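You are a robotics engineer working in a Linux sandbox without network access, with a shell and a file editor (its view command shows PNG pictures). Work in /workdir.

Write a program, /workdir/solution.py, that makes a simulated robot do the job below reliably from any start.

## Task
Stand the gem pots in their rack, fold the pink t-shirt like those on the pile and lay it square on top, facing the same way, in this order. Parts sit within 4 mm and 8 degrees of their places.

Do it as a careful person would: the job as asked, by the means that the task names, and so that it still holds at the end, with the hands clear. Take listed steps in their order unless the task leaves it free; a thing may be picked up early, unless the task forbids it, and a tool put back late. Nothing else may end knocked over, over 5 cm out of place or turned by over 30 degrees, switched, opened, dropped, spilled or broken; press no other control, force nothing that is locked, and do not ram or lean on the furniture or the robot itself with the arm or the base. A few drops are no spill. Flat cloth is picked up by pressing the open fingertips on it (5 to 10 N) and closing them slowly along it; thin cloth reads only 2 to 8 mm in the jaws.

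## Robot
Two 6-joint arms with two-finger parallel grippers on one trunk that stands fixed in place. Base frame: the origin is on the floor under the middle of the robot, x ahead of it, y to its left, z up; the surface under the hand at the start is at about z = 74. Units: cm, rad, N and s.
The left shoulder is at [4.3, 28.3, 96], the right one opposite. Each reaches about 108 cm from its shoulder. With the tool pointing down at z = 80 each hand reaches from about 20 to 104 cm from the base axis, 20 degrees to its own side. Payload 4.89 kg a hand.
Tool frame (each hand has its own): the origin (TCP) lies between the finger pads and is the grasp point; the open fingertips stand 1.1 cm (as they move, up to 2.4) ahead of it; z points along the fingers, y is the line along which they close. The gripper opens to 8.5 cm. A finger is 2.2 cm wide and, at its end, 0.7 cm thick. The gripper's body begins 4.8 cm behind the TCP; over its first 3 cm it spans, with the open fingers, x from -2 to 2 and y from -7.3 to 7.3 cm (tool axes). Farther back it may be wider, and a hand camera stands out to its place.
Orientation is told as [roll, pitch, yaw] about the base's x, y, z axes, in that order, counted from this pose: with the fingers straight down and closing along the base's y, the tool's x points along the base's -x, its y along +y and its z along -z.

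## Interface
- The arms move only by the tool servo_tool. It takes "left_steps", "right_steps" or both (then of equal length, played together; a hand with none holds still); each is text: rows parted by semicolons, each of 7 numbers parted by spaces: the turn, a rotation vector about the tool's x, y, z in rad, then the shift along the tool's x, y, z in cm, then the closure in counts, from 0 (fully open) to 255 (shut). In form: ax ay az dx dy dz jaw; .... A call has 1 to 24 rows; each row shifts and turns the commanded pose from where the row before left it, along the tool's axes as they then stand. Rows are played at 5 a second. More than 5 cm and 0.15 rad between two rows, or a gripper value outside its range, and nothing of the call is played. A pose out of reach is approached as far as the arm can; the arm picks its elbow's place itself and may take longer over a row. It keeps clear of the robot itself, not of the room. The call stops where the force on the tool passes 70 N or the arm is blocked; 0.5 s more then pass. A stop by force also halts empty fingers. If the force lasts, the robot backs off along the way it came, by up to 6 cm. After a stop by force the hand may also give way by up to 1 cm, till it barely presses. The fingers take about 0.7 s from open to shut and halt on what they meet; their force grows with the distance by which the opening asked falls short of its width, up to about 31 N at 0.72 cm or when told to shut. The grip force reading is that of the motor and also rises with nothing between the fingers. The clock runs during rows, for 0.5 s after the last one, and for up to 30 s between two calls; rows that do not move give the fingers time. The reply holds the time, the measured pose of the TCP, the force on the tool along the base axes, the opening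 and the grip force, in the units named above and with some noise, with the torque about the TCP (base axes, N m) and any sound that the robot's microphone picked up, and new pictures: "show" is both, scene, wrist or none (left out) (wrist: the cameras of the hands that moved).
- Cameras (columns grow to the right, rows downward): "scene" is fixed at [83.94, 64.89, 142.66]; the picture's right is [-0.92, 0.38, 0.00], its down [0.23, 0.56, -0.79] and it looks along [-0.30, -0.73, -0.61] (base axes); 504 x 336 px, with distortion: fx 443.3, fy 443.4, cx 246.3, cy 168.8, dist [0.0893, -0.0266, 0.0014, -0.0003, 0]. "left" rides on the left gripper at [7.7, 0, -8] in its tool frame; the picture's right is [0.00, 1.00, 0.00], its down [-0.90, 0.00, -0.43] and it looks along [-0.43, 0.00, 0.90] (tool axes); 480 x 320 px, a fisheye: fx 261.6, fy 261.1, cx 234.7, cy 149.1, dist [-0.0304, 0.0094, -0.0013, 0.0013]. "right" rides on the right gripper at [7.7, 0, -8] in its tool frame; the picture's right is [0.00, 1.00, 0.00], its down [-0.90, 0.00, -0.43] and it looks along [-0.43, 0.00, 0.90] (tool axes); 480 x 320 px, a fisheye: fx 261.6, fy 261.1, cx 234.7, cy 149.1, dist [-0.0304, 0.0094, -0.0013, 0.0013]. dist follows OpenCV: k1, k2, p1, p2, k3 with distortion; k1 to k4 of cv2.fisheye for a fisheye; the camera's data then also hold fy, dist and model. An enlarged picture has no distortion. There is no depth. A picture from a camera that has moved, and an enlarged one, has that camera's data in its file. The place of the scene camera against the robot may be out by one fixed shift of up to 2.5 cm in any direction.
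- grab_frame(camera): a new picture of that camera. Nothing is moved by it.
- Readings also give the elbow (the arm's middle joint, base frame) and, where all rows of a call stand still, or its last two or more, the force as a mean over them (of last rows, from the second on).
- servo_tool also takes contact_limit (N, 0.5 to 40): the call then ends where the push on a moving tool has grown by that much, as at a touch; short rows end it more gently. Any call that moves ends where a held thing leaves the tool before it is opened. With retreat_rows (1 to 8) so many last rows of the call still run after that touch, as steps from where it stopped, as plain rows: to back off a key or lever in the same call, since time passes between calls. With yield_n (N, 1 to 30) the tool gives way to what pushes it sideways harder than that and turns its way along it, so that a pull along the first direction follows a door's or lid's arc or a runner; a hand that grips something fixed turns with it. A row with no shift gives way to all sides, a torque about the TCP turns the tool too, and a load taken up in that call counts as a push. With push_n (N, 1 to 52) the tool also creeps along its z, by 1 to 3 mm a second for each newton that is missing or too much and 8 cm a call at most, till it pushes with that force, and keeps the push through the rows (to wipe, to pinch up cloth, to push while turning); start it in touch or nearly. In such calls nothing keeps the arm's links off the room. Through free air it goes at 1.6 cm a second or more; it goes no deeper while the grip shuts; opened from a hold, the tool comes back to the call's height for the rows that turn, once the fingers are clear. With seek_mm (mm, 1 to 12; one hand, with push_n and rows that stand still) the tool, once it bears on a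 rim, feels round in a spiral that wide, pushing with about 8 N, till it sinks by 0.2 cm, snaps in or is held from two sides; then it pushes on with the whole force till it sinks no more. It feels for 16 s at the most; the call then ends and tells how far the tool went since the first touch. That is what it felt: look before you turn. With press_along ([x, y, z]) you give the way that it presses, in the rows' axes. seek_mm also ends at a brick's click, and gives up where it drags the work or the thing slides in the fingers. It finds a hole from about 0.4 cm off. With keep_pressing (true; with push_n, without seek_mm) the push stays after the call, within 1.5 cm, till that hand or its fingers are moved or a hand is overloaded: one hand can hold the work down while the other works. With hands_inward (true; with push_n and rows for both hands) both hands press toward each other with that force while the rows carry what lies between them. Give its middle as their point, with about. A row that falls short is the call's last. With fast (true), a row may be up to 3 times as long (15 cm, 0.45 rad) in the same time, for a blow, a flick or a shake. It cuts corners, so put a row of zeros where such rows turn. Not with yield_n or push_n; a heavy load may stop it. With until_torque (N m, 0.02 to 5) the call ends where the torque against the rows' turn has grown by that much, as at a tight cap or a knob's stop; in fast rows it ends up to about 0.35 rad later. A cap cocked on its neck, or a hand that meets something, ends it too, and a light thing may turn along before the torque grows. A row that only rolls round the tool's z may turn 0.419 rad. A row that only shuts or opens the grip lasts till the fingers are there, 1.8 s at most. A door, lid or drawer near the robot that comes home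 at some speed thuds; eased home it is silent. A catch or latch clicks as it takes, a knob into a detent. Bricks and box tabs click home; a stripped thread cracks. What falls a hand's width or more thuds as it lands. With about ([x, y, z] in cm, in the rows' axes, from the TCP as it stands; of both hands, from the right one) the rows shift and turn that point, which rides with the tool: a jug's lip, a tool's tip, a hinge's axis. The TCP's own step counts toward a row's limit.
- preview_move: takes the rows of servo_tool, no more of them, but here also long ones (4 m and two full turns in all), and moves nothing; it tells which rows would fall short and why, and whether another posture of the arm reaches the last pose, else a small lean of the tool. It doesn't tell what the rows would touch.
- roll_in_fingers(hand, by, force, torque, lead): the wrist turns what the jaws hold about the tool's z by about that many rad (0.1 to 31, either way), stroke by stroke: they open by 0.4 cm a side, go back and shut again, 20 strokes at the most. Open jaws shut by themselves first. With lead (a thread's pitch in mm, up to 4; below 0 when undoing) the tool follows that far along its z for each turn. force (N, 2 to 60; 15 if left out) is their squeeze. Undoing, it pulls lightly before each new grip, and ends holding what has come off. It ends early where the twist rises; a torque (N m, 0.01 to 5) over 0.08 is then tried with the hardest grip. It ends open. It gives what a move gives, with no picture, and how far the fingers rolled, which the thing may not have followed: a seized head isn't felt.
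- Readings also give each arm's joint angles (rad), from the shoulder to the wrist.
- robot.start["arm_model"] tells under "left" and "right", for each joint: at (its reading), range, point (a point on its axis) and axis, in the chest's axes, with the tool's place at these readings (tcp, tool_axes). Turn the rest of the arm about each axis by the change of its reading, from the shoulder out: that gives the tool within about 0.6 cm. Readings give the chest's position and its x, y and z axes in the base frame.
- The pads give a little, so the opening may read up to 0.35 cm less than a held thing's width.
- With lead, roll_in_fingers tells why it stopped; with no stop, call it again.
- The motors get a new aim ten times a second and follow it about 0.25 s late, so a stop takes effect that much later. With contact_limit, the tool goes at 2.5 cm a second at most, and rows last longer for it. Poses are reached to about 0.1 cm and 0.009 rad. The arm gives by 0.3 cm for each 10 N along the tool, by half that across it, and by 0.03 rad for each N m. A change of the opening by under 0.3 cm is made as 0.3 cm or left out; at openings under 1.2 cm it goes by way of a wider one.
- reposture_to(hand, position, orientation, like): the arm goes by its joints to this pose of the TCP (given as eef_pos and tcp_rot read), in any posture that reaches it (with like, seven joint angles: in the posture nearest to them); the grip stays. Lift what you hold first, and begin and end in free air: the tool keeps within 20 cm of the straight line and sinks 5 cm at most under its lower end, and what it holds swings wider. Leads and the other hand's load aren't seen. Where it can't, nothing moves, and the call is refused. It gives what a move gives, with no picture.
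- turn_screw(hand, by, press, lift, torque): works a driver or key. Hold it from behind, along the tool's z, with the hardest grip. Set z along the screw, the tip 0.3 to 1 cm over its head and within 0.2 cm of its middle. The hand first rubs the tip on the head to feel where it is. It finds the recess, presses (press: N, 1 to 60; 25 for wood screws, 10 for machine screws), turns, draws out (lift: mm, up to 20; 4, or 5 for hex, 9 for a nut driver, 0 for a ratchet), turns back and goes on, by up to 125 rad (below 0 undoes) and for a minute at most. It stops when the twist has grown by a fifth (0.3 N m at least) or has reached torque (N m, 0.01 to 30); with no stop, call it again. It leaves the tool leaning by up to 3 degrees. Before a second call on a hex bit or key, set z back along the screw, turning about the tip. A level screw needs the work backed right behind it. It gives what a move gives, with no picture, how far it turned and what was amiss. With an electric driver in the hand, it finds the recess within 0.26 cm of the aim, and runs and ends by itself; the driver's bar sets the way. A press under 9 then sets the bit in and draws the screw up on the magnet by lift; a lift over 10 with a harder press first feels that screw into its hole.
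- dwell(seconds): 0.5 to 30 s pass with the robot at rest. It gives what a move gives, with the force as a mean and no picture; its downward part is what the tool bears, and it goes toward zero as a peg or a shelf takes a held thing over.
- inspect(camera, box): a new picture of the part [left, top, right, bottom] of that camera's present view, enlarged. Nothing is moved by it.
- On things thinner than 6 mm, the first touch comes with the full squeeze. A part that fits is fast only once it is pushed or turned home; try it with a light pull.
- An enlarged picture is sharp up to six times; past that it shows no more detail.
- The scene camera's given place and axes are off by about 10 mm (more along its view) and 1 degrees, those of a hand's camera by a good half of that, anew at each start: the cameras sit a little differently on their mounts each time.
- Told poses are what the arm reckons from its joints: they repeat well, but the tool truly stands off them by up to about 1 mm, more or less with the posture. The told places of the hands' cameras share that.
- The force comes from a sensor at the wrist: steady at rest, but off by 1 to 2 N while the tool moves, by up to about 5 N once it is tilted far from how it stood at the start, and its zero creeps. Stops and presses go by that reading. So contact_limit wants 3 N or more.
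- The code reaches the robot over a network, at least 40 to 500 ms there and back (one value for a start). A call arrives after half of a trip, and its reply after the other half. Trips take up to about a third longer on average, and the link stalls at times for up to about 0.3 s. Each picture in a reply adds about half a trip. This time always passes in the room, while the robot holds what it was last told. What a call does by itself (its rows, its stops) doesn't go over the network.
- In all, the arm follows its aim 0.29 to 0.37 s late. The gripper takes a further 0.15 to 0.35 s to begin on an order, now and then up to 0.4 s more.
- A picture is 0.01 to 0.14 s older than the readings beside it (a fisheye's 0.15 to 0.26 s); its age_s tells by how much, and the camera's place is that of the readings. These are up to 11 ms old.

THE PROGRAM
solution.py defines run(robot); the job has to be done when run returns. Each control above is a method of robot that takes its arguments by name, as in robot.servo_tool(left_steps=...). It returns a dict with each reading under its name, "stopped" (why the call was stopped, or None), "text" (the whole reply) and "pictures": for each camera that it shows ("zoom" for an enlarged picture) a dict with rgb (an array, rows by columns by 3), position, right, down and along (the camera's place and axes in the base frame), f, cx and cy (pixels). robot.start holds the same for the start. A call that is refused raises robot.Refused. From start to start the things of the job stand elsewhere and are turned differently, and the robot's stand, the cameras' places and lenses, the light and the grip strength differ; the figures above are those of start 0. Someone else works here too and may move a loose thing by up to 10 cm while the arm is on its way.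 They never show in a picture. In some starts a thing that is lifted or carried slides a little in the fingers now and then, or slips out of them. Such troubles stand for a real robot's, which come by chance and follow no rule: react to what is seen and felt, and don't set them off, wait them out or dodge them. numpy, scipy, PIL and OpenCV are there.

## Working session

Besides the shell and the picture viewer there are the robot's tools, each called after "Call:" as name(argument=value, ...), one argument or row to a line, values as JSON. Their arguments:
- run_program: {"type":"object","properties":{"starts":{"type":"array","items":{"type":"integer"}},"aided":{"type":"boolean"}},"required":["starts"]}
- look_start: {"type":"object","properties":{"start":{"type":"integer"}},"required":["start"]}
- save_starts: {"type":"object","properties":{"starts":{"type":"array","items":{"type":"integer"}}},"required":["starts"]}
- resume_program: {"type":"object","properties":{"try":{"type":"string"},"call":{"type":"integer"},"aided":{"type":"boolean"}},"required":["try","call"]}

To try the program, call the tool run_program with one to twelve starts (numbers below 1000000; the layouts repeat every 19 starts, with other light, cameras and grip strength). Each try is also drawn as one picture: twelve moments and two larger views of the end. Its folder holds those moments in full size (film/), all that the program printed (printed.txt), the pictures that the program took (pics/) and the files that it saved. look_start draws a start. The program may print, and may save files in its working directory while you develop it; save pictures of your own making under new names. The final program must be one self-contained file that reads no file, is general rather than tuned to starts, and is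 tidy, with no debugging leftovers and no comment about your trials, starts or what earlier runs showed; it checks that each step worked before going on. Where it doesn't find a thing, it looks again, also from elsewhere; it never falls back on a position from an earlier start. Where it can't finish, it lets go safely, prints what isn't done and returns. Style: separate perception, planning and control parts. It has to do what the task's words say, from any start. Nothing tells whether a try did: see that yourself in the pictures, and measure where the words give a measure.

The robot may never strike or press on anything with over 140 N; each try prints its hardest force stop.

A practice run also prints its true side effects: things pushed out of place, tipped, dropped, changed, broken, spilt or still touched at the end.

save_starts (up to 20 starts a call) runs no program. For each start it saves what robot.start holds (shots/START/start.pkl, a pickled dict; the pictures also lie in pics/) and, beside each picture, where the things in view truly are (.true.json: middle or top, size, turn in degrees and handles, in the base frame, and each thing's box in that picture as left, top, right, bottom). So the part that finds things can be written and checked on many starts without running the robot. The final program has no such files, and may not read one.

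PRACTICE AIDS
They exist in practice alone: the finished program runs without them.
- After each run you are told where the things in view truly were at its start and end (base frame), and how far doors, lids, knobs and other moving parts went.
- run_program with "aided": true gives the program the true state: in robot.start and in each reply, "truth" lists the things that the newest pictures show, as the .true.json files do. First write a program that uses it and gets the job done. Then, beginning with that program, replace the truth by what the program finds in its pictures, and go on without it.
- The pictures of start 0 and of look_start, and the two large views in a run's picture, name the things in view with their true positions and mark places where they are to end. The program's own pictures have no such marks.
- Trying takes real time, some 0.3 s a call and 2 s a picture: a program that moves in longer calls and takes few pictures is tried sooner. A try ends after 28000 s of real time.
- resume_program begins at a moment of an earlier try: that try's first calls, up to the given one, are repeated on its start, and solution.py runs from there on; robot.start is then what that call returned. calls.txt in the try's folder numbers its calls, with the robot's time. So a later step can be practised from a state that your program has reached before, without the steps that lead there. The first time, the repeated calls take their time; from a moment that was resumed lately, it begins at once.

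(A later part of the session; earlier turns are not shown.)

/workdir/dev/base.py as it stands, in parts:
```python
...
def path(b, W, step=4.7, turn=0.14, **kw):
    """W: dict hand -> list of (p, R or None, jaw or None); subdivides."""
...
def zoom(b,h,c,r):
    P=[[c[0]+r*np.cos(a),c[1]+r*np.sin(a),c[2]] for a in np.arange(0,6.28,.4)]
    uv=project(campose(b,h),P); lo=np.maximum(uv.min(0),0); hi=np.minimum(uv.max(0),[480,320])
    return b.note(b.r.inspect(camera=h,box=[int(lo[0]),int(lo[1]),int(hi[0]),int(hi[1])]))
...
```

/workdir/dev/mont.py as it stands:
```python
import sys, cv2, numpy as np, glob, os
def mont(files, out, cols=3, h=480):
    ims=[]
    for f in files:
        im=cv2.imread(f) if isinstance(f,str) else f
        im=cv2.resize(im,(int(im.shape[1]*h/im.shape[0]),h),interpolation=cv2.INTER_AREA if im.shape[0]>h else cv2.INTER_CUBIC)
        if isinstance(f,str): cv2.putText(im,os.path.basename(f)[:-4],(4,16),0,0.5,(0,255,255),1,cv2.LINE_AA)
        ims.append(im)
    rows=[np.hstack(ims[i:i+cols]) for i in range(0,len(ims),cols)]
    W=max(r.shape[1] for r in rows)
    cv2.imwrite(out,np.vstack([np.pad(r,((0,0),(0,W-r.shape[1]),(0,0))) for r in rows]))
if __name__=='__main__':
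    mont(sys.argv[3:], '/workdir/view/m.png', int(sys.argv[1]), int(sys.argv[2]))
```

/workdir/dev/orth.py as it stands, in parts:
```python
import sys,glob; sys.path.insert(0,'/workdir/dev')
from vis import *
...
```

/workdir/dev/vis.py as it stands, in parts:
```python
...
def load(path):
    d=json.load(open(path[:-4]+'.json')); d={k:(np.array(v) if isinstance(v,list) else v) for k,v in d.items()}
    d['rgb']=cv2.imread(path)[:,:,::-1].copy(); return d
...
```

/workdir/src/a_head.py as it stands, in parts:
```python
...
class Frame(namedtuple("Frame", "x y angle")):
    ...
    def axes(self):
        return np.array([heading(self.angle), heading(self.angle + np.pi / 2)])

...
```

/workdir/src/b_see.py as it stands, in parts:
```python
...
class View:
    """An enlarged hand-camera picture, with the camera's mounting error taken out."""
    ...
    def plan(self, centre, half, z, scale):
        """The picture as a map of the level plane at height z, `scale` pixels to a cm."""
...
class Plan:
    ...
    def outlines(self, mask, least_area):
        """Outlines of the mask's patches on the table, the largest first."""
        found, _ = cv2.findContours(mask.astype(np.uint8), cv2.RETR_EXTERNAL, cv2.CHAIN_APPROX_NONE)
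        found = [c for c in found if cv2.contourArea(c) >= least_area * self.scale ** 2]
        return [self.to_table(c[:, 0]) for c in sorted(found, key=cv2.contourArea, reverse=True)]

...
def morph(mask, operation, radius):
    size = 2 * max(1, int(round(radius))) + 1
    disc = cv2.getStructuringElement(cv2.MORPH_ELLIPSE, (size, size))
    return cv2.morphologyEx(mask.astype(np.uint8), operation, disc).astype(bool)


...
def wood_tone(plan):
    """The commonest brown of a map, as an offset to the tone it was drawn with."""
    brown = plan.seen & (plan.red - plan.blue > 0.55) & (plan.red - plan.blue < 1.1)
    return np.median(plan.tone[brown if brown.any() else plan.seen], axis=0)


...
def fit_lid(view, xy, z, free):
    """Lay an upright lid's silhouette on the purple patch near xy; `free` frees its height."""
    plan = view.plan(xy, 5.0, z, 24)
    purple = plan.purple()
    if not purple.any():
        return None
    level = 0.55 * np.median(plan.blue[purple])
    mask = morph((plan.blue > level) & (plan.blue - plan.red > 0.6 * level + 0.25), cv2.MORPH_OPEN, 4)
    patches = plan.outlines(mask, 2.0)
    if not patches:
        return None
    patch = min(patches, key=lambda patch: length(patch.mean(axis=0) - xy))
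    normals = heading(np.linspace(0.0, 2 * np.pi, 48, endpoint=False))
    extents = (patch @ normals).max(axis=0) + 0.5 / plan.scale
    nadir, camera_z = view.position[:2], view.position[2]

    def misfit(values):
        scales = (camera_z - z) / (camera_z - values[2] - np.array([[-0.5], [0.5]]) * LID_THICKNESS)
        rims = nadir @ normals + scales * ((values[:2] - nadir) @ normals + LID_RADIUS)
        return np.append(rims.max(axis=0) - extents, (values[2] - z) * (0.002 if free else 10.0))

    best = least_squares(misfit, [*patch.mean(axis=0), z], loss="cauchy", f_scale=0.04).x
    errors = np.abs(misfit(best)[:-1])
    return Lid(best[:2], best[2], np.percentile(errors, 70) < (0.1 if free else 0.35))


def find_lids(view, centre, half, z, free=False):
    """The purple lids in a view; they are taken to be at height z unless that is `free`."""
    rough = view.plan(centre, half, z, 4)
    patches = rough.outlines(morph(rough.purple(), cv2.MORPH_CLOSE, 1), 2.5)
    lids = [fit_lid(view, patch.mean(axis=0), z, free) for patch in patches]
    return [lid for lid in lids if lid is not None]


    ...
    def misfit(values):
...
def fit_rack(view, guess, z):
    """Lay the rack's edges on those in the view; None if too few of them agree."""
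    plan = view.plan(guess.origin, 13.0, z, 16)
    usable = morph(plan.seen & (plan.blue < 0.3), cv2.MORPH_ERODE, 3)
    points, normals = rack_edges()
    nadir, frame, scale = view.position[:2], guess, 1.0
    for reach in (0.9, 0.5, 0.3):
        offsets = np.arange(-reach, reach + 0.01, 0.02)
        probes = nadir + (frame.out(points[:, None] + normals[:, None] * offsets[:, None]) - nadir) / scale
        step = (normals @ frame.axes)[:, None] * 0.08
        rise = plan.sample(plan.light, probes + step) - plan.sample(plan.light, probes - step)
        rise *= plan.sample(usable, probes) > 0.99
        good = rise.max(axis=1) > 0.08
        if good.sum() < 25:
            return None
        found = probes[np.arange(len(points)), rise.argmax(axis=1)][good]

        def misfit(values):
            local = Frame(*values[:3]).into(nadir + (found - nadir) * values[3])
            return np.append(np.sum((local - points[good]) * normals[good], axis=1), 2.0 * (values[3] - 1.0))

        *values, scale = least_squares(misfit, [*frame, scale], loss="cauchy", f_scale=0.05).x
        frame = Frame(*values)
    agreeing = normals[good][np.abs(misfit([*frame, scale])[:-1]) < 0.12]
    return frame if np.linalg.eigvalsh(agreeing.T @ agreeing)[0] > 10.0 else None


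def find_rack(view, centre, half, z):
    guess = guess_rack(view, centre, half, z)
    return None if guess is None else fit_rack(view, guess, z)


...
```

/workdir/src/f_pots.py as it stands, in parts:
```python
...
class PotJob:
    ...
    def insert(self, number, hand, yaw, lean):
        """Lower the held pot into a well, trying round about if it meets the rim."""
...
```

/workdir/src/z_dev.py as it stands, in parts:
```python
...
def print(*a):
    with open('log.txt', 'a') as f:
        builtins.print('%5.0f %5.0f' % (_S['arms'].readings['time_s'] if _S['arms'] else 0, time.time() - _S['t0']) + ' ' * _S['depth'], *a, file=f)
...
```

```bash
cd /workdir; cat > /tmp/t4.py <<'E'
import pickle,glob,time,json,sys
sys.path.insert(0,'/workdir/dev')
from vis import load
from mont import mont
src=open('/workdir/src/a_head.py').read()+open('/workdir/src/b_see.py').read()
old=src[src.index("    level = 0.55 *"):src.index("    patches = plan.outlines(mask, 2.0)")]
new='''    depth = np.exp(plan.light) * (np.exp(plan.blue) + 2.0 * np.exp(plan.red) - 3.0)
    mask = morph((depth > LV * np.median(depth[purple])) & morph(purple, cv2.MORPH_DILATE, 6), cv2.MORPH_OPEN, 4)
'''
src=src.replace("    errors = np.abs(misfit(best)[:-1])\n","    errors = np.abs(misfit(best)[:-1]); ERR.append((np.percentile(errors,70),plan,mask))\n").replace("    agreeing = n","    RES.append(scale)\n    agreeing = n")
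np.set_printoptions(precision=2,suppress=True,linewidth=200)
V={}
for name,code,lv in (('old',src,0),('new',src.replace(old,new),.5),('new',src.replace(old,new),.4)):
  ERR=[];RES=[]; LV=lv; exec(code); ims=[]; print(name,lv)
  def centre(v,z):
    d=v.axes@[(240-v.picture['cx'])/v.picture['f'],(240-v.picture['cy'])/v.picture['f'],1]; return (v.position+d*(z-v.position[2])/d[2])[:2]
  for r in ['015_start11']+['016_start%d'%s for s in (1,4,7,9,12,14)]:
    P=[load(f) for f in sorted(glob.glob(f'/workdir/runs/{r}/pics/*zoom.png'))]
    left=r.endswith('11')or r.endswith('t9')
    w=wood_tone(View(P[0 if left else 1],np.zeros(6),np.zeros(3)).plan((62,15 if left else -10),22,74,2))
    vs=[View(p,np.zeros(6),w) for p in P]
    k=17 if r[2]=='5' else -5
    v=vs[k]; RES.clear(); f=find_rack(v,centre(v,75.7),15,75.7); dz=(1-RES[0])*(v.position[2]-75.7)
    ERR.clear(); L=find_lids(v,centre(v,77.9),13,77.9,True); e=[x[0] for x in ERR]
    o=''
    if r[2]=='6':
        v=vs[-6]; z=v.position[2]-8.7+ (0 if abs(v.axes[2,2]+.9)<.02 else 2); ERR.clear(); l=fit_lid(v,centre(v,85.3),85.3,True); o='held %.2f e %.3f'%(l.z-dz,ERR[0][0])
        pl,m=ERR[0][1:]; im=np.exp(pl.tone[...,2:]+w[2]+np.dstack([pl.blue+w[1],pl.blue*0,pl.red+w[0]])).clip(0,255).astype(np.uint8); im=np.ascontiguousarray(im)
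        cv2.drawContours(im,cv2.findContours(m.astype(np.uint8),0,1)[0],-1,(0,255,0),1); ims.append(im)
    print(' ',r,'dz %.2f'%dz,np.array([l.z-dz-77.93 for l in L]),np.array(e),o)
  V[name+str(lv)]=ims
mont(V['old0']+V['new0.5'],'/workdir/view/m.png',6,240)
E
python3 /tmp/t4.py
```

```text
Traceback (most recent call last):
  File "/tmp/t4.py", line 11, in <module>
    np.set_printoptions(precision=2,suppress=True,linewidth=200)
    ^^
NameError: name 'np' is not defined
```

View /workdir/view/m.png

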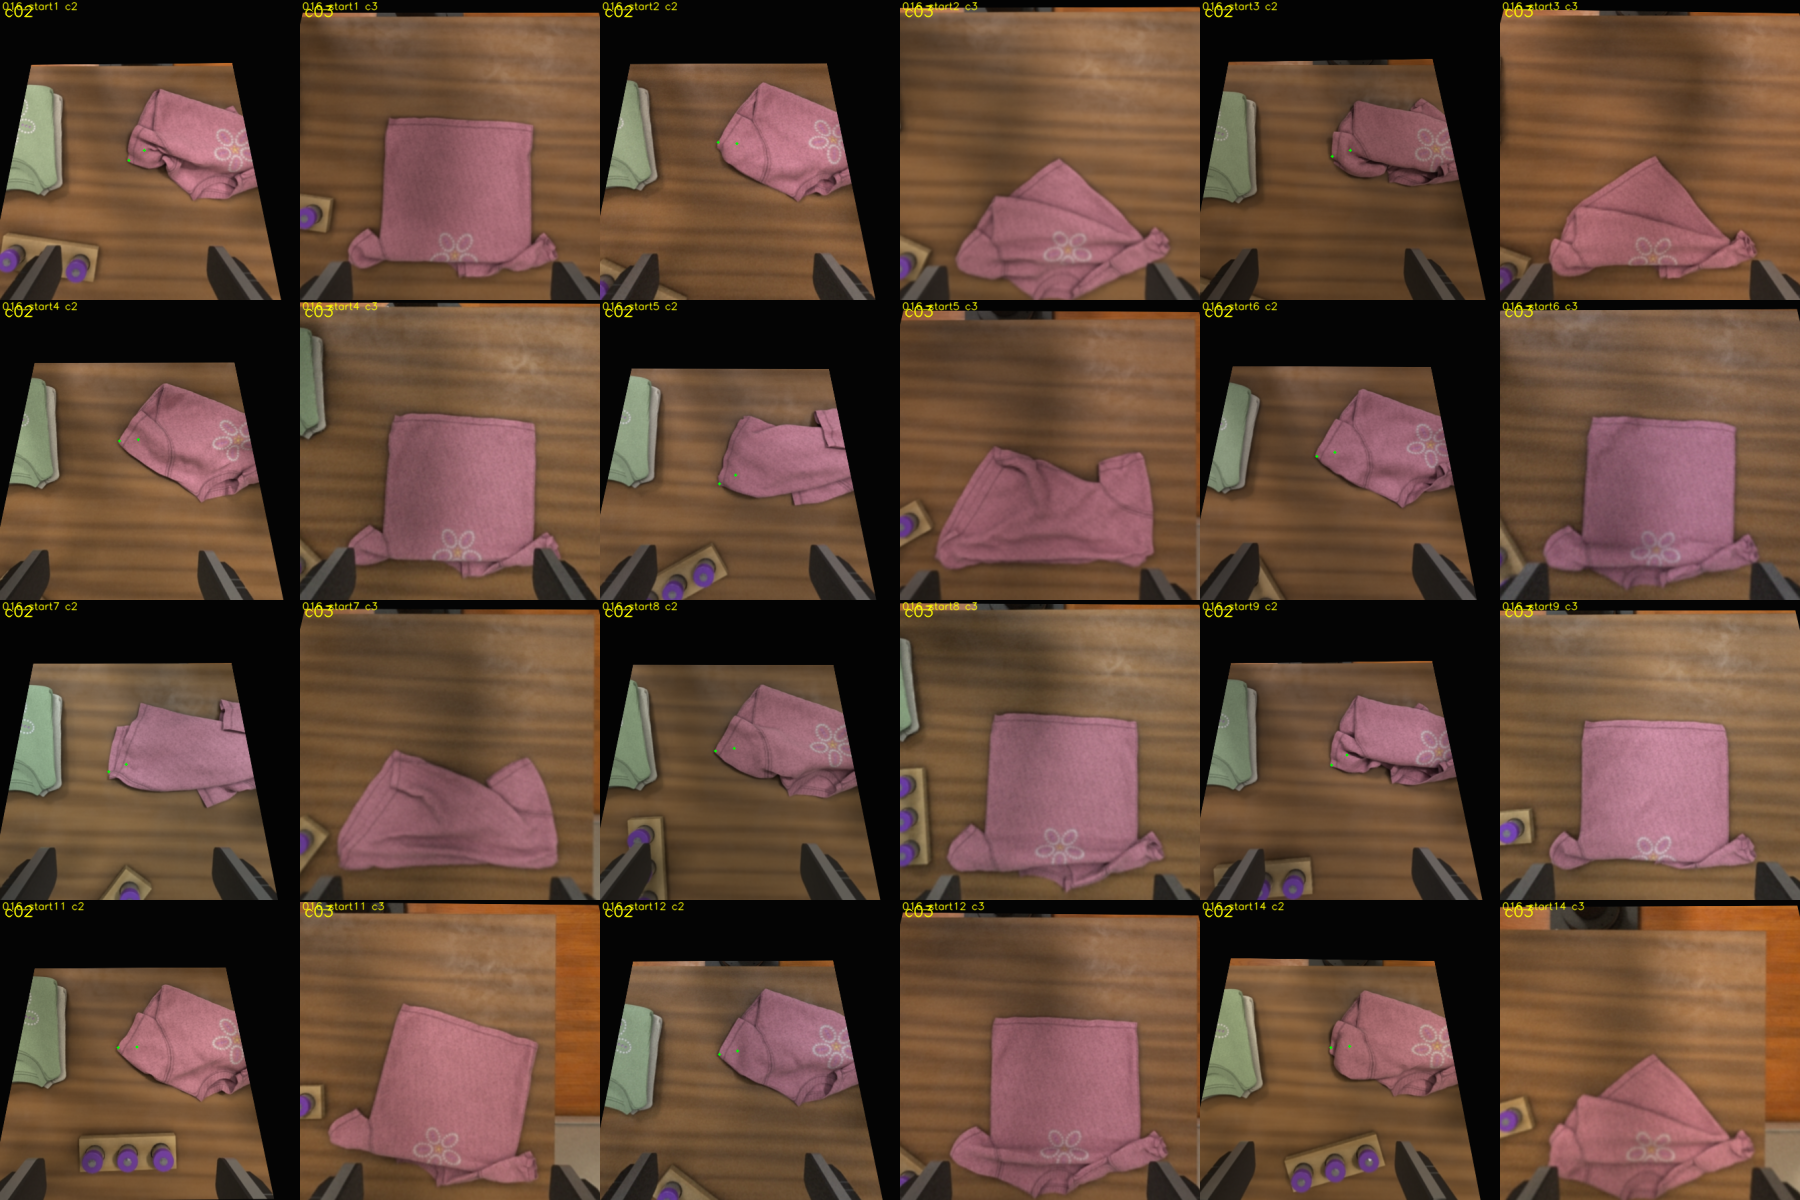

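```bash
cd /workdir; ls; ls src dev runs | head -100; wc -l src/*.py; cat src/a_head.py src/c_cloth.py
```

```text
dev
pics
runs
shots
solution.py
src
start0
view
dev:
base.py
build.sh
last.sh
layouts.py
mont.py
orth.py
vis.py

runs:
002_start1
003_start0
004_start0
005_start0
006_start0
007_start0
008_start0
009_start0
010_start0
011_start0
012_start0
013_start11
013_start14
013_start16
013_start3
013_start6
013_start8
014_start14
014_start16
014_start3
014_start6
015_start0
015_start11
015_start12
016_start1
016_start11
016_start12
016_start14
016_start2
016_start3
016_start4
016_start5
016_start6
016_start7
016_start8
016_start9

src:
a_head.py
b_see.py
c_cloth.py
d_plan.py
e_control.py
f_pots.py
g_shirt.py
z_dev.py
  123 src/a_head.py
  281 src/b_see.py
   93 src/c_cloth.py
  254 src/d_plan.py
  160 src/e_control.py
  234 src/f_pots.py
  304 src/g_shirt.py
   91 src/z_dev.py
 1540 total
"""Stand the gem pots in their rack, then spread, fold and stack the pink t-shirt.

Parts of this file: geometry, perception (pictures to places), planning (places to
poses), control (poses to robot calls) and the job itself. Units: cm, rad, N.
"""
from collections import namedtuple

import cv2
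import numpy as np
from scipy.optimize import least_squares
from scipy.spatial import cKDTree
from scipy.spatial.transform import Rotation

HANDS = ("left", "right")
OTHER = {"left": "right", "right": "left"}
SIDE = {"left": 1.0, "right": -1.0}
UP = np.array([0.0, 0.0, 1.0])

# The robot.
FINGERS_DOWN = np.diag([-1.0, 1.0, -1.0])
FULL_OPENING = 8.5
TIP = 2.4                       # from the TCP to the fingertips, jaws nearly shut
HALF_FINGER = 1.1
CAMERA_AT = np.array([7.7, 0.0, -8.0])
CAMERA_TILT = 0.444
ARM_BASE = {"left": np.array([6.0, 42.0, 96.0]), "right": np.array([6.0, -42.0, 96.0])}
ARM_OFFSET, WRIST_LINK, HAND_LENGTH, ARM_LENGTH = 13.4, 10.0, 24.2, 80.0
NOMINAL_TABLE = 74.0

# The things of the job.
LID_RADIUS, LID_THICKNESS, LID_MIDDLE = 2.0, 0.92, 3.33
RACK_HALF, RACK_HEIGHT = np.array([10.0, 3.4]), 1.7
WELLS, WELL_RADIUS, WELL_FLOOR = (-6.8, 0.0, 6.8), 2.02, 0.6
PILE_HEIGHT = 3.8

# The flat shirt: u runs from the collar to the hem, v across.
SHIRT_LENGTH, HALF_BODY = 42.3, 15.5
SLEEVE_TIP, CUFF_END, ARMPIT = (10.3, 23.7), (18.8, 19.3), (18.3, 15.9)
HALF_OUTLINE = [(1.0, 0.0), (0.0, 4.5), (1.3, 5.8), (4.3, 12.8), SLEEVE_TIP, CUFF_END,
                ARMPIT, (SHIRT_LENGTH, HALF_BODY)]
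SHIRT_OUTLINE = np.array(HALF_OUTLINE + [(u, -v) for u, v in HALF_OUTLINE[:0:-1]])


class Trouble(Exception):
    """A step did not work; the text says how."""


# --------------------------------------------------------------------------- geometry

def heading(angle):
    return np.array([np.cos(angle), np.sin(angle)])


def bearing(vector):
    return float(np.arctan2(vector[1], vector[0]))


def wrap(angle):
    return (angle + np.pi) % (2 * np.pi) - np.pi


def length(vector):
    return np.linalg.norm(vector, axis=-1)


def unit(vector):
    return np.asarray(vector, float) / max(length(vector), 1e-9)


def at_height(xy, z):
    xy = np.asarray(xy, float)[..., :2]
    return np.concatenate([xy, np.full(xy.shape[:-1] + (1,), z)], axis=-1)


def turn(rotation_vector):
    return Rotation.from_rotvec(rotation_vector).as_matrix()


def fingers_down(yaw, lean=0.0):
    """Tool axes: the camera lies behind `yaw`, and the fingers lean forward by `lean`."""
    return turn(UP * yaw) @ turn([0.0, -lean, 0.0]) @ FINGERS_DOWN


def leaned(axes, toward, angle):
    """Tool axes with the fingers swung toward a level direction."""
    return turn(np.cross(at_height(toward, 0.0), UP) * angle) @ axes


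class Frame(namedtuple("Frame", "x y angle")):
    """A place and direction on the table."""

    @property
    def origin(self):
        return np.array([self.x, self.y])

    @property
    def axes(self):
        return np.array([heading(self.angle), heading(self.angle + np.pi / 2)])

    def out(self, points):
        return np.asarray(points, float) @ self.axes + self.origin

    def into(self, points):
        return (np.asarray(points, float) - self.origin) @ self.axes.T


def box_corners(half):
    return np.array([(1, 1), (-1, 1), (-1, -1), (1, -1)]) * np.asarray(half, float)


def along_outline(polygon, spacing):
    """Evenly spaced points on a closed polygon."""
    closed = np.vstack([polygon, polygon[:1]])
    run = np.concatenate([[0.0], np.cumsum(length(np.diff(closed, axis=0)))])
    stops = np.arange(0.0, run[-1], spacing)
    return np.column_stack([np.interp(stops, run, closed[:, k]) for k in (0, 1)])


def box_distance(frame, half, points):
    """How far points lie outside a rectangle; negative inside."""
    excess = np.abs(frame.into(points)) - half
    return length(np.maximum(excess, 0.0)) + np.minimum(excess.max(axis=-1), 0.0)



Cloth = namedtuple("Cloth", "plan mask outline area middle whole")
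Tip = namedtuple("Tip", "xy inward")


def find_cloth(view, centre, half, z):
    """The pink shirt's silhouette on the plane at height z."""
    plan = view.plan(centre, half, z, 5)
    outlines = plan.outlines(morph(plan.pink(), cv2.MORPH_CLOSE, 3), 110.0)
    if not outlines:
        return None
    mask = plan.fill(outlines[0])
    rim = morph(mask, cv2.MORPH_DILATE, 0.8 * plan.scale) & ~mask
    whole = (rim & ~plan.seen).sum() < 1.5 * plan.scale ** 2
    return Cloth(plan, mask, along_outline(outlines[0], 0.3), *area_and_middle(outlines[0]), whole)


def tip_at(cloth, xy):
    """A point of the outline, with the direction into the cloth."""
    near = cloth.plan.grid[cloth.mask & (length(cloth.plan.grid - xy) < 5.0)]
    return Tip(xy, unit(near.mean(axis=0) - xy))


def find_tips(cloth):
    """The corners that stick out of the silhouette, those farthest from its middle first."""
    points, reach = cloth.outline, 13
    before, after = np.roll(points, reach, axis=0) - points, np.roll(points, -reach, axis=0) - points
    sharpness = np.sum(before * after, axis=1) / (length(before) * length(after) + 1e-9)
    on_hull = cKDTree(along_outline(hull(points), 0.3)).query(points)[0] < 0.4
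    corners = []
    for index in np.argsort(-sharpness):
        if corners and sharpness[index] < -0.65:
            break
        if on_hull[index] and all(length(points[index] - corner) > 5.0 for corner in corners):
            corners.append(points[index])
    corners.sort(key=lambda corner: -length(corner - cloth.middle))
    return [tip_at(cloth, corner) for corner in corners]


def find_hem(cloth):
    """The shirt's frame as told by a hem that lies straight, and the misfit of that hem."""
    depth, best = 12.0, (None, np.inf)
    for angle in np.arange(-np.pi, np.pi, np.pi / 120):
        local = Frame(0.0, 0.0, angle).into(cloth.outline)
        end = np.percentile(local[:, 0], 93)
        band = local[local[:, 0] > end - depth]
        middle = np.mean(np.percentile(band[:, 1], [10, 90]))
        frame = Frame(*Frame(0.0, 0.0, angle).out((end - SHIRT_LENGTH, middle)), angle)
        gaps = box_distance(Frame(end - 50.0, middle, 0.0), (50.0, HALF_BODY), band)
        misfit = np.sqrt(np.mean(gaps ** 2))
        if misfit < best[1]:
            best = (frame, misfit)
    return best


def fit_shirt(cloth, guess):
    """Lay the flat shirt's outline on the silhouette; gives its frame and each point's gap."""
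    pattern, tree = along_outline(SHIRT_OUTLINE, 0.7), cKDTree(cloth.outline)
    firm = (np.abs(pattern[:, 1]) < HALF_BODY + 0.5) & (pattern[:, 0] < SHIRT_LENGTH - 0.1)

    def misfit(values):
        return tree.query(Frame(*values).out(pattern[firm]))[0]

    frame = Frame(*least_squares(misfit, guess, loss="cauchy", f_scale=0.6, x_scale=[1, 1, 0.05]).x)
    return frame, pattern, tree.query(frame.out(pattern))[0]


def lies_flat(cloth, guess):
    """The shirt's frame if it lies spread with both sleeves out, else None."""
    frame, pattern, gaps = fit_shirt(cloth, guess)
    sleeve = np.abs(pattern[:, 1]) > HALF_BODY + 0.5
    hem = pattern[:, 0] > SHIRT_LENGTH - 3.0
    allowed = np.where(sleeve, 3.5, np.where(hem, 3.2, 1.8))
    strays = cKDTree(frame.out(pattern)).query(cloth.outline)[0]
    return frame if np.all(gaps < allowed) and strays.max() < 3.5 else None


def print_area(cloth):
    """The area of the pale print that shows on the cloth; only the front has one."""
    inner = morph(cloth.mask, cv2.MORPH_ERODE, cloth.plan.scale)
    if not inner.any():
        return 0.0
    pale = cloth.plan.red < np.median(cloth.plan.red[inner]) - 0.13
    return (pale & inner).sum() / cloth.plan.scale ** 2


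def flank(cloth, frame, side, first, last):
    """The points of one side's edge between two stations, as (u, distance from the middle)."""
    local = frame.into(cloth.outline) * (1.0, side)
    stations = np.arange(first, last, 1.0)
    slices = [local[np.abs(local[:, 0] - u) < 0.5] for u in stations]
    return np.array([points[points[:, 1].argmax()] for points in slices if len(points)])
```

```bash
cd /workdir; cat src/d_plan.py src/e_control.py
```

```text
# --------------------------------------------------------------------------- planning

Pose = namedtuple("Pose", "position axes opening")
Room = namedtuple("Room", "z near far left rack pile")
Pinch = namedtuple("Pinch", "xy yaw lean")

PARKED = {hand: Pose(np.array([45.0, 47.0 * SIDE[hand], 108.0]), FINGERS_DOWN, FULL_OPENING)
          for hand in HANDS}
LEANS = np.arange(0.0, 0.56, 0.05)
EASY_REACH = 97.0               # from the arm's base to a pinch, with a moderate lean


def within_reach(hand, position, axes):
    wrist = position - HAND_LENGTH * axes[:, 2] - ARM_BASE[hand]
    swing = np.arcsin(min(ARM_OFFSET / max(length(wrist[:2]), 1e-6), 1.0))
    outward = at_height(heading(bearing(wrist) + SIDE[hand] * swing), 0.0)
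    link = unit(np.cross(axes[:, 2], np.cross(UP, outward)))
    end = wrist - WRIST_LINK * link
    return np.hypot(end @ outward, end[2]) < ARM_LENGTH


def tip_pose(tip, axes, opening):
    return Pose(np.asarray(tip, float) - TIP * axes[:, 2], axes, opening)


def reaching(hand, tip, axes, opening):
    """The pose that puts the fingertips at a point, leaning outward no more than needed."""
    outward = unit((np.asarray(tip) - ARM_BASE[hand])[:2])
    for lean in np.arange(0.0, 1.0, 0.02):
        pose = tip_pose(tip, leaned(axes, outward, lean), opening)
        if within_reach(hand, pose.position, pose.axes):
            break
    return pose


def looking(hand, point, height, opening, yaw=0.0, lean=-0.15):
    """A pose with the camera over a point, or as near to that as the arm gets."""
    outward = unit((np.asarray(point) - ARM_BASE[hand])[:2])
    for back in np.arange(0.0, height, 1.0):
        axes = leaned(fingers_down(yaw, lean), outward, np.arctan(back / height))
        position = point + at_height(-back * outward, height) - axes @ CAMERA_AT
        if within_reach(hand, position, axes):
            break
    return Pose(position, axes, opening)


def distance_from_base(hand, points):
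    return length(np.asarray(points, float)[..., :2] - ARM_BASE[hand][:2])


def free_space(room, points):
    """How far points lie from the rack and the pile, and inside the table's edges."""
    points = np.asarray(points, float)
    return np.min([box_distance(room.rack, RACK_HALF, points),
                   box_distance(room.pile.frame, room.pile.half + 1.0, points),
                   points[..., 0] - room.near, room.far - points[..., 0],
                   room.left - points[..., 1], points[..., 1] - room.pile.frame.y], axis=0)


def wells_of(rack):
    return rack.out([(u, 0.0) for u in WELLS])


def peering(lean):
    """How far past a well the hand goes for its camera to see the well behind a held pot."""
    return max(4.0 - 14.0 * lean, 0.0)


def plan_pot(room, pot, well, others):
    """The hand, the lean of its fingers and its yaws at the pot and at the well."""
    yaws = np.arange(-1.5, 1.51, 0.1)

    def crowding(yaw):
        fingers = pot + np.outer([-4.5, 4.5], heading(yaw + np.pi / 2))
        gaps = [box_distance(room.rack, RACK_HALF, fingers),
                box_distance(room.pile.frame, room.pile.half + 1.0, fingers)]
        gaps += [length(fingers - other) - LID_RADIUS for other in others]
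        return max(3.0 - np.min(gaps), 0.0) + 0.2 * abs(yaw)

    def hidden(yaw):
        return abs(np.cos(yaw - room.rack.angle)) + 0.4 * abs(yaw)

    def reaches(hand, xy, yaw, lean):
        ahead = xy + peering(lean) * heading(yaw)
        return within_reach(hand, at_height(ahead, room.z + 13.0), fingers_down(yaw, lean))

    for lean in LEANS:
        for hand in sorted(HANDS, key=lambda hand: distance_from_base(hand, [pot, well]).max()):
            at_pot, at_well = ([yaw for yaw in yaws if reaches(hand, xy, yaw, lean)] for xy in (pot, well))
            if at_pot and at_well:
                return hand, lean, min(at_pot, key=crowding), min(at_well, key=hidden)
    raise Trouble("a pot or its well is out of reach")


def pinch_options(hand, xy, across, z):
    """Ways to pinch at a point, each with its cost; the jaws close near to `across`."""
    options = []
    for ideal in wrap(bearing(across) + np.array([-0.5, 0.5]) * np.pi):
        for twist in np.arange(-1.2, 1.21, 0.15):
            yaw = ideal + twist
            for lean in LEANS if abs(yaw) < 2.3 else []:
                pose = tip_pose(at_height(xy, z + 3.0), fingers_down(yaw, lean), 0.0)
                if within_reach(hand, pose.position, pose.axes):
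                    options.append((2.0 * abs(twist) + lean + 0.2 * abs(yaw), Pinch(xy, yaw, lean)))
                    break
    return options


def plan_pinch(hand, xy, across, z):
    options = pinch_options(hand, xy, across, z)
    if not options:
        raise Trouble("a part of the shirt is out of reach")
    return min(options, key=lambda option: option[0])[1]


def plan_pinches(left, right, z, facing=None):
    """Pinches for both hands at spots (point, closing direction), and their cost.

    With `facing`, the pair is then to be turned till the left hand is to the left of that
    direction. The cost is infinite where the hands cannot do it.
    """
    span = left[0] - right[0]
    if span[1] < -0.3 * abs(span[0]):
        return np.inf, None
    swing = 0.0 if facing is None else wrap(facing - bearing(span) + np.pi / 2)
    total, pinches = -unit(span)[1], {}
    for hand, (xy, across) in zip(HANDS, (left, right)):
        to_other = -SIDE[hand] * unit(span)
        options = [(cost + 0.2 * abs(pinch.yaw + swing), pinch)
                   for cost, pinch in pinch_options(hand, xy, across, z)
                   if abs(pinch.yaw + swing) < 2.5
                   and length(span) + 15.0 * min(heading(pinch.yaw) @ to_other, 0.0) > 12.5]
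        cost, pinches[hand] = min(options, key=lambda option: option[0], default=(np.inf, None))
        total += cost
    return total, pinches


def share_pinches(spots, z, facing=None):
    """The better way to share two spots between the hands, or None."""
    cost, pinches = min((plan_pinches(*pair, z, facing) for pair in (spots, spots[::-1])),
                        key=lambda plan: plan[0])
    return pinches if np.isfinite(cost) else None


def plan_place(room, body, fringe, duties, angles):
    """The frame where a shape has most room.

    The body must be clear and the fringe had better be; duties are (hand, point, weight)
    that a hand is to reach.
    """
    xs, ys = np.arange(room.near, room.near + 40.0, 1.0), np.arange(room.pile.frame.y, room.left, 1.0)
    origins = np.stack(np.meshgrid(xs, ys, indexing="ij"), -1).reshape(-1, 1, 2)
    best = (np.inf, None)
    for angle in angles:
        turned = Frame(0.0, 0.0, angle)
        cost = 4.0 * abs(angle - np.median(angles))
        for shape, margin, weight in ((body, 4.0, 4.0), (fringe, 3.0, 1.0), (body, 8.0, 0.15)):
            space = free_space(room, origins + turned.out(along_outline(shape, 2.5))).min(axis=1)
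            cost = cost + weight * np.maximum(margin - space, 0.0)
        for hand, point, weight in duties:
            distance = distance_from_base(hand, origins[:, 0] + turned.out(point))
            cost = cost + weight * np.maximum(distance - EASY_REACH, 0.0) + 0.02 * distance
        if cost.min() < best[0]:
            best = (cost.min(), Frame(*origins[cost.argmin(), 0], angle))
    return best[1]


def rectangle(first, last, half_width):
    return np.array([(first, half_width), (last, half_width), (last, -half_width), (first, -half_width)])


def place_for_dragging(room):
    """Where the left hand draws the shirt out, the trailing end at the origin."""
    run = rectangle(0.0, 46.0, 11.0)
    return plan_place(room, run, run, [("right", (0.0, 0.0), 3.0)], np.pi / 2 + np.arange(-3, 4) * 0.1)


def place_for_opening(room):
    """Where both hands lay the shirt out by two tips, the trailing edge at the origin."""
    duties = [(hand, (42.0, 20.0 * SIDE[hand]), 1.0) for hand in HANDS]
    return plan_place(room, rectangle(-3.0, 44.0, HALF_BODY), rectangle(20.0, 44.0, 22.0), duties,
                      np.arange(-4, 5) * 0.1)


def place_for_folding(room):
    """Where the flat shirt is folded, the collar at the origin."""
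    duties = [("right", (SHIRT_LENGTH, -13.0), 3.0), ("left", (SHIRT_LENGTH, -14.0), 3.0),
              ("right", (12.0, 21.0), 0.7)]
    return plan_place(room, rectangle(-1.0, SHIRT_LENGTH + 2.0, HALF_BODY), SHIRT_OUTLINE, duties,
                      np.arange(-4, 5) * 0.1)


def place_for_turning(room):
    """Where the shirt is laid crosswise, so that the hands can change corners."""
    duties = [("right", (SHIRT_LENGTH, 14.0), 3.0), ("right", (-5.0, -14.0), 2.0)]
    return plan_place(room, rectangle(5.0, SHIRT_LENGTH + 2.0, HALF_BODY), SHIRT_OUTLINE, duties, [-1.65])


class Hold(namedtuple("Hold", "offsets yaws")):
    """Hands that carry cloth together: each one's offset across, and yaw in, a moving frame."""

    def poses(self, frame, z, lean=0.0, opening=0.0):
        """`lean` swings the fingers toward the frame's first axis."""
        return {hand: reaching(hand, at_height(frame.out((0.0, offset)), z),
                               leaned(fingers_down(frame.angle + self.yaws[hand]), frame.axes[0], lean),
                               opening)
                for hand, offset in self.offsets.items()}

    def widened(self, by):
        return Hold({hand: offset + SIDE[hand] * by / 2 for hand, offset in self.offsets.items()}, self.yaws)

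    @property
    def width(self):
        return self.offsets["left"] - self.offsets["right"]


def hold_of(pinches):
    """The hold that two pinches make, and its frame; the left hand is on its left."""
    span = pinches["left"].xy - pinches["right"].xy
    frame = Frame(*(pinches["right"].xy + span / 2), wrap(bearing(span) - np.pi / 2))
    return Hold({hand: SIDE[hand] * length(span) / 2 for hand in HANDS},
                {hand: pinches[hand].yaw - frame.angle for hand in HANDS}), frame


def shifted(frame, u, v=0.0):
    return Frame(*frame.out((u, v)), frame.angle)


def carrying(hold, stations):
    """Poses along stations (frame, height, lean), close enough to keep the hands' spacing."""
    values = np.array([(*frame, z, lean) for frame, z, lean in stations])
    values[:, 2] = np.unwrap(values[:, 2])
    steps = []
    for first, last in zip(values[:-1], values[1:]):
        change = np.abs(last - first)
        count = int(np.ceil(max(length(change[[0, 1, 3]]) / 4.0, change[[2, 4]].max() / 0.12, 1.0)))
        steps.extend(np.linspace(first, last, count + 1)[1:])
    return [hold.poses(Frame(*step[:3]), *step[3:]) for step in steps]


def folding_arc(pinches, targets, z):
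    """Poses that carry pinched cloth over in an arc and down at the targets."""
    steps = []
    for share in np.linspace(0.0, 1.0, 9)[1:]:
        step = {}
        for hand, pinch in pinches.items():
            way = targets[hand] - pinch.xy
            height = z + 0.2 + share + 0.4 * length(way) * np.sin(np.pi * share)
            tip = at_height(pinch.xy + way * (1.0 - np.cos(np.pi * share)) / 2, height)
            step[hand] = reaching(hand, tip, fingers_down(pinch.yaw, pinch.lean * (1.0 - share)), 0.0)
        steps.append(step)
    return steps


# ---------------------------------------------------------------------------- control

class Arms:
    """Both arms: turns poses into rows and keeps the newest readings."""

    def __init__(self, robot):
        self.robot, self.readings = robot, dict(robot.start)
        self.aims = {hand: self.pose(hand) for hand in HANDS}

    def pose(self, hand):
        axes = Rotation.from_euler("xyz", self.readings[hand + "_tcp_rot"]).as_matrix() @ FINGERS_DOWN
        return Pose(np.array(self.readings[hand + "_eef_pos"], float), axes, self.opening(hand))

    def tip(self, hand):
        return self.aims[hand].position + TIP * self.aims[hand].axes[:, 2]

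    def force(self, hand):
        return np.array(self.readings[hand + "_force"], float)

    def opening(self, hand):
        return min(float(self.readings[hand + "_opening"]), FULL_OPENING)

    def offset(self, hands, shift=(0.0, 0.0, 0.0), opening=None):
        """The present aims, shifted or with another opening."""
        return {hand: Pose(self.aims[hand].position + shift, self.aims[hand].axes,
                           self.aims[hand].opening if opening is None else opening) for hand in hands}

    def play(self, steps, pace=4.5, rest=0, **options):
        """Move through steps ({hand: pose}) in straight lines; gives why it stopped, or None."""
        hands = [hand for hand in HANDS if any(hand in step for step in steps)]
        poses = [{hand: self.aims[hand] for hand in hands}]
        for step in steps:
            poses += between(poses[-1], {**poses[-1], **step}, pace)
        poses += poses[-1:] * rest
        for first in range(0, len(poses) - 1, 24):
            part = poses[first:first + 25]
            rows = {hand + "_steps": ";".join(row(a[hand], b[hand]) for a, b in zip(part, part[1:]))
                    for hand in hands}
            self.readings.update(self.robot.servo_tool(**rows, **options))
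            self.aims.update(part[-1])
            if self.readings["stopped"]:
                for hand in hands:
                    self.aims[hand] = self.pose(hand)._replace(opening=self.aims[hand].opening)
                return self.readings["stopped"]
        return None

    def move(self, steps, **options):
        """Like play, but nothing is expected to stop the move."""
        stopped = self.play(steps, **options)
        if stopped:
            raise Trouble("a move was stopped: " + stopped)

    def arrive(self, steps, tolerance=0.6, **options):
        """Move, come to rest in free air, and make up for what the last step missed."""
        goal = steps[-1]
        for _ in range(3):
            self.move(steps, rest=2, **options)
            miss = 0.0
            for hand, pose in goal.items():
                reached = self.pose(hand)
                askew = length(Rotation.from_matrix(reached.axes.T @ pose.axes).as_rotvec())
                self.aims[hand] = Pose(reached.position, reached.axes if askew > 0.02 else pose.axes, pose.opening)
                miss = max(miss, length(reached.position - pose.position), 10.0 * (askew - 0.02))
            if miss < tolerance:
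                return
            steps = [goal]
        if miss > tolerance + 1.0:
            raise Trouble("a hand could not get to its place")

    def make_way(self, hand):
        """The steps that take the other hand out of this one's way."""
        other = OTHER[hand]
        parked = length(self.aims[other].position - PARKED[other].position) < 3.0
        return [] if parked else [{other: PARKED[other]}]

    def rise(self, z):
        """Lift any fingertips that are below z."""
        low = {hand: z - self.tip(hand)[2] for hand in HANDS if self.tip(hand)[2] < z - 0.5}
        if low:
            self.play([{hand: reaching(hand, self.tip(hand) + UP * lift, *self.aims[hand][1:])
                        for hand, lift in low.items()}])

    def press(self, goal, force):
        """Go down to just over the goal, then on till each hand pushes with the force."""
        def above(height):
            return {hand: pose._replace(position=pose.position + UP * height) for hand, pose in goal.items()}

        self.arrive([above(2.5)])
        unloaded = {hand: self.force(hand)[2] for hand in goal}
        heights = dict.fromkeys(goal, 2.5)
        for attempt in range(14):
            missing = {hand: force - (self.force(hand)[2] - unloaded[hand]) for hand in goal}
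            if max(map(abs, missing.values())) < 2.0:
                return
            for hand, lack in missing.items():
                free = lack > force - 1.0
                heights[hand] -= np.clip(heights[hand] - 0.2, 0.3, 1.2) if free else lack / 25.0
            if min(heights.values()) < -2.0:
                break
            self.move([{hand: above(heights[hand])[hand] for hand in goal}], rest=2)
        raise Trouble("the fingertips found nothing to press on")

    def shut(self, hands, rows=4):
        """Close the jaws slowly, giving way to the fingertips as they reach forward."""
        start = self.offset(hands)
        self.move([{hand: Pose(pose.position + UP * 0.1 * share, pose.axes, pose.opening * (1.0 - share))
                    for hand, pose in start.items()} for share in np.linspace(0, 1, rows + 1)[1:]], rest=1)


def between(first, last, pace):
    """Evenly spaced steps from one set of poses to another, short enough for rows."""
    turns = {hand: Rotation.from_matrix(first[hand].axes.T @ last[hand].axes).as_rotvec() for hand in first}
    count = max(max(length(last[hand].position - first[hand].position) / pace, length(turns[hand]) / 0.14)
                for hand in first)
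    return [{hand: Pose((1 - share) * first[hand].position + share * last[hand].position,
                        first[hand].axes @ turn(turns[hand] * share),
                        (1 - share) * first[hand].opening + share * last[hand].opening) for hand in first}
            for share in np.linspace(0.0, 1.0, max(int(np.ceil(count)), 1) + 1)[1:]]


def row(first, last):
    numbers = (*Rotation.from_matrix(first.axes.T @ last.axes).as_rotvec(),
               *(first.axes.T @ (last.position - first.position)))
    closure = int(np.clip(round(255 * (1.0 - last.opening / FULL_OPENING)), 0, 255))
    return " ".join("%.5f" % number for number in numbers) + " %d" % closure


class Eyes:
    """The hands' cameras, with what has been learnt about their mounts and colours."""

    def __init__(self, arms):
        self.arms = arms
        self.mounts = {hand: np.zeros(6) for hand in HANDS}
        self.woods = {hand: np.zeros(3) for hand in HANDS}

    def develop(self, hand, picture):
        return View(picture, self.mounts[hand], self.woods[hand])

    def view(self, hand, point, radius):
        """An enlarged view of a disc round a point, from where the hand is."""
        lens, pose = self.arms.robot.start["pictures"][hand], self.arms.pose(hand)
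        ring = point + at_height(radius * heading(np.linspace(0.0, 2 * np.pi, 24)).T, 0.0)
        in_tool = (ring - pose.position) @ pose.axes - CAMERA_AT
        down, right, along = (in_tool @ turn([0.0, -CAMERA_TILT, 0.0])).T * [[-1], [1], [1]]
        aside = np.hypot(right, down) + 1e-9
        pixels = np.array([right, down]) * lens["f"] * np.arctan2(aside, along) / aside
        size = np.array(np.shape(lens["rgb"])[1::-1])
        low = np.clip(pixels.min(axis=1) + (lens["cx"], lens["cy"]), 0, size - 60)
        high = np.clip(pixels.max(axis=1) + (lens["cx"], lens["cy"]), low + 60, size)
        reply = self.arms.robot.inspect(camera=hand, box=[int(v) for v in (*low, *high)])
        return self.develop(hand, reply["pictures"]["zoom"])

    def look(self, hand, point, radius, height, alone=True, **attitude):
        """Bring a camera over a point and view the disc round it."""
        opening = self.arms.aims[hand].opening and FULL_OPENING
        pose = looking(hand, point, height, opening, **attitude)
        self.arms.arrive((self.arms.make_way(hand) if alone else []) + [{hand: pose}], tolerance=5.0)
        return self.view(hand, point, radius)
```

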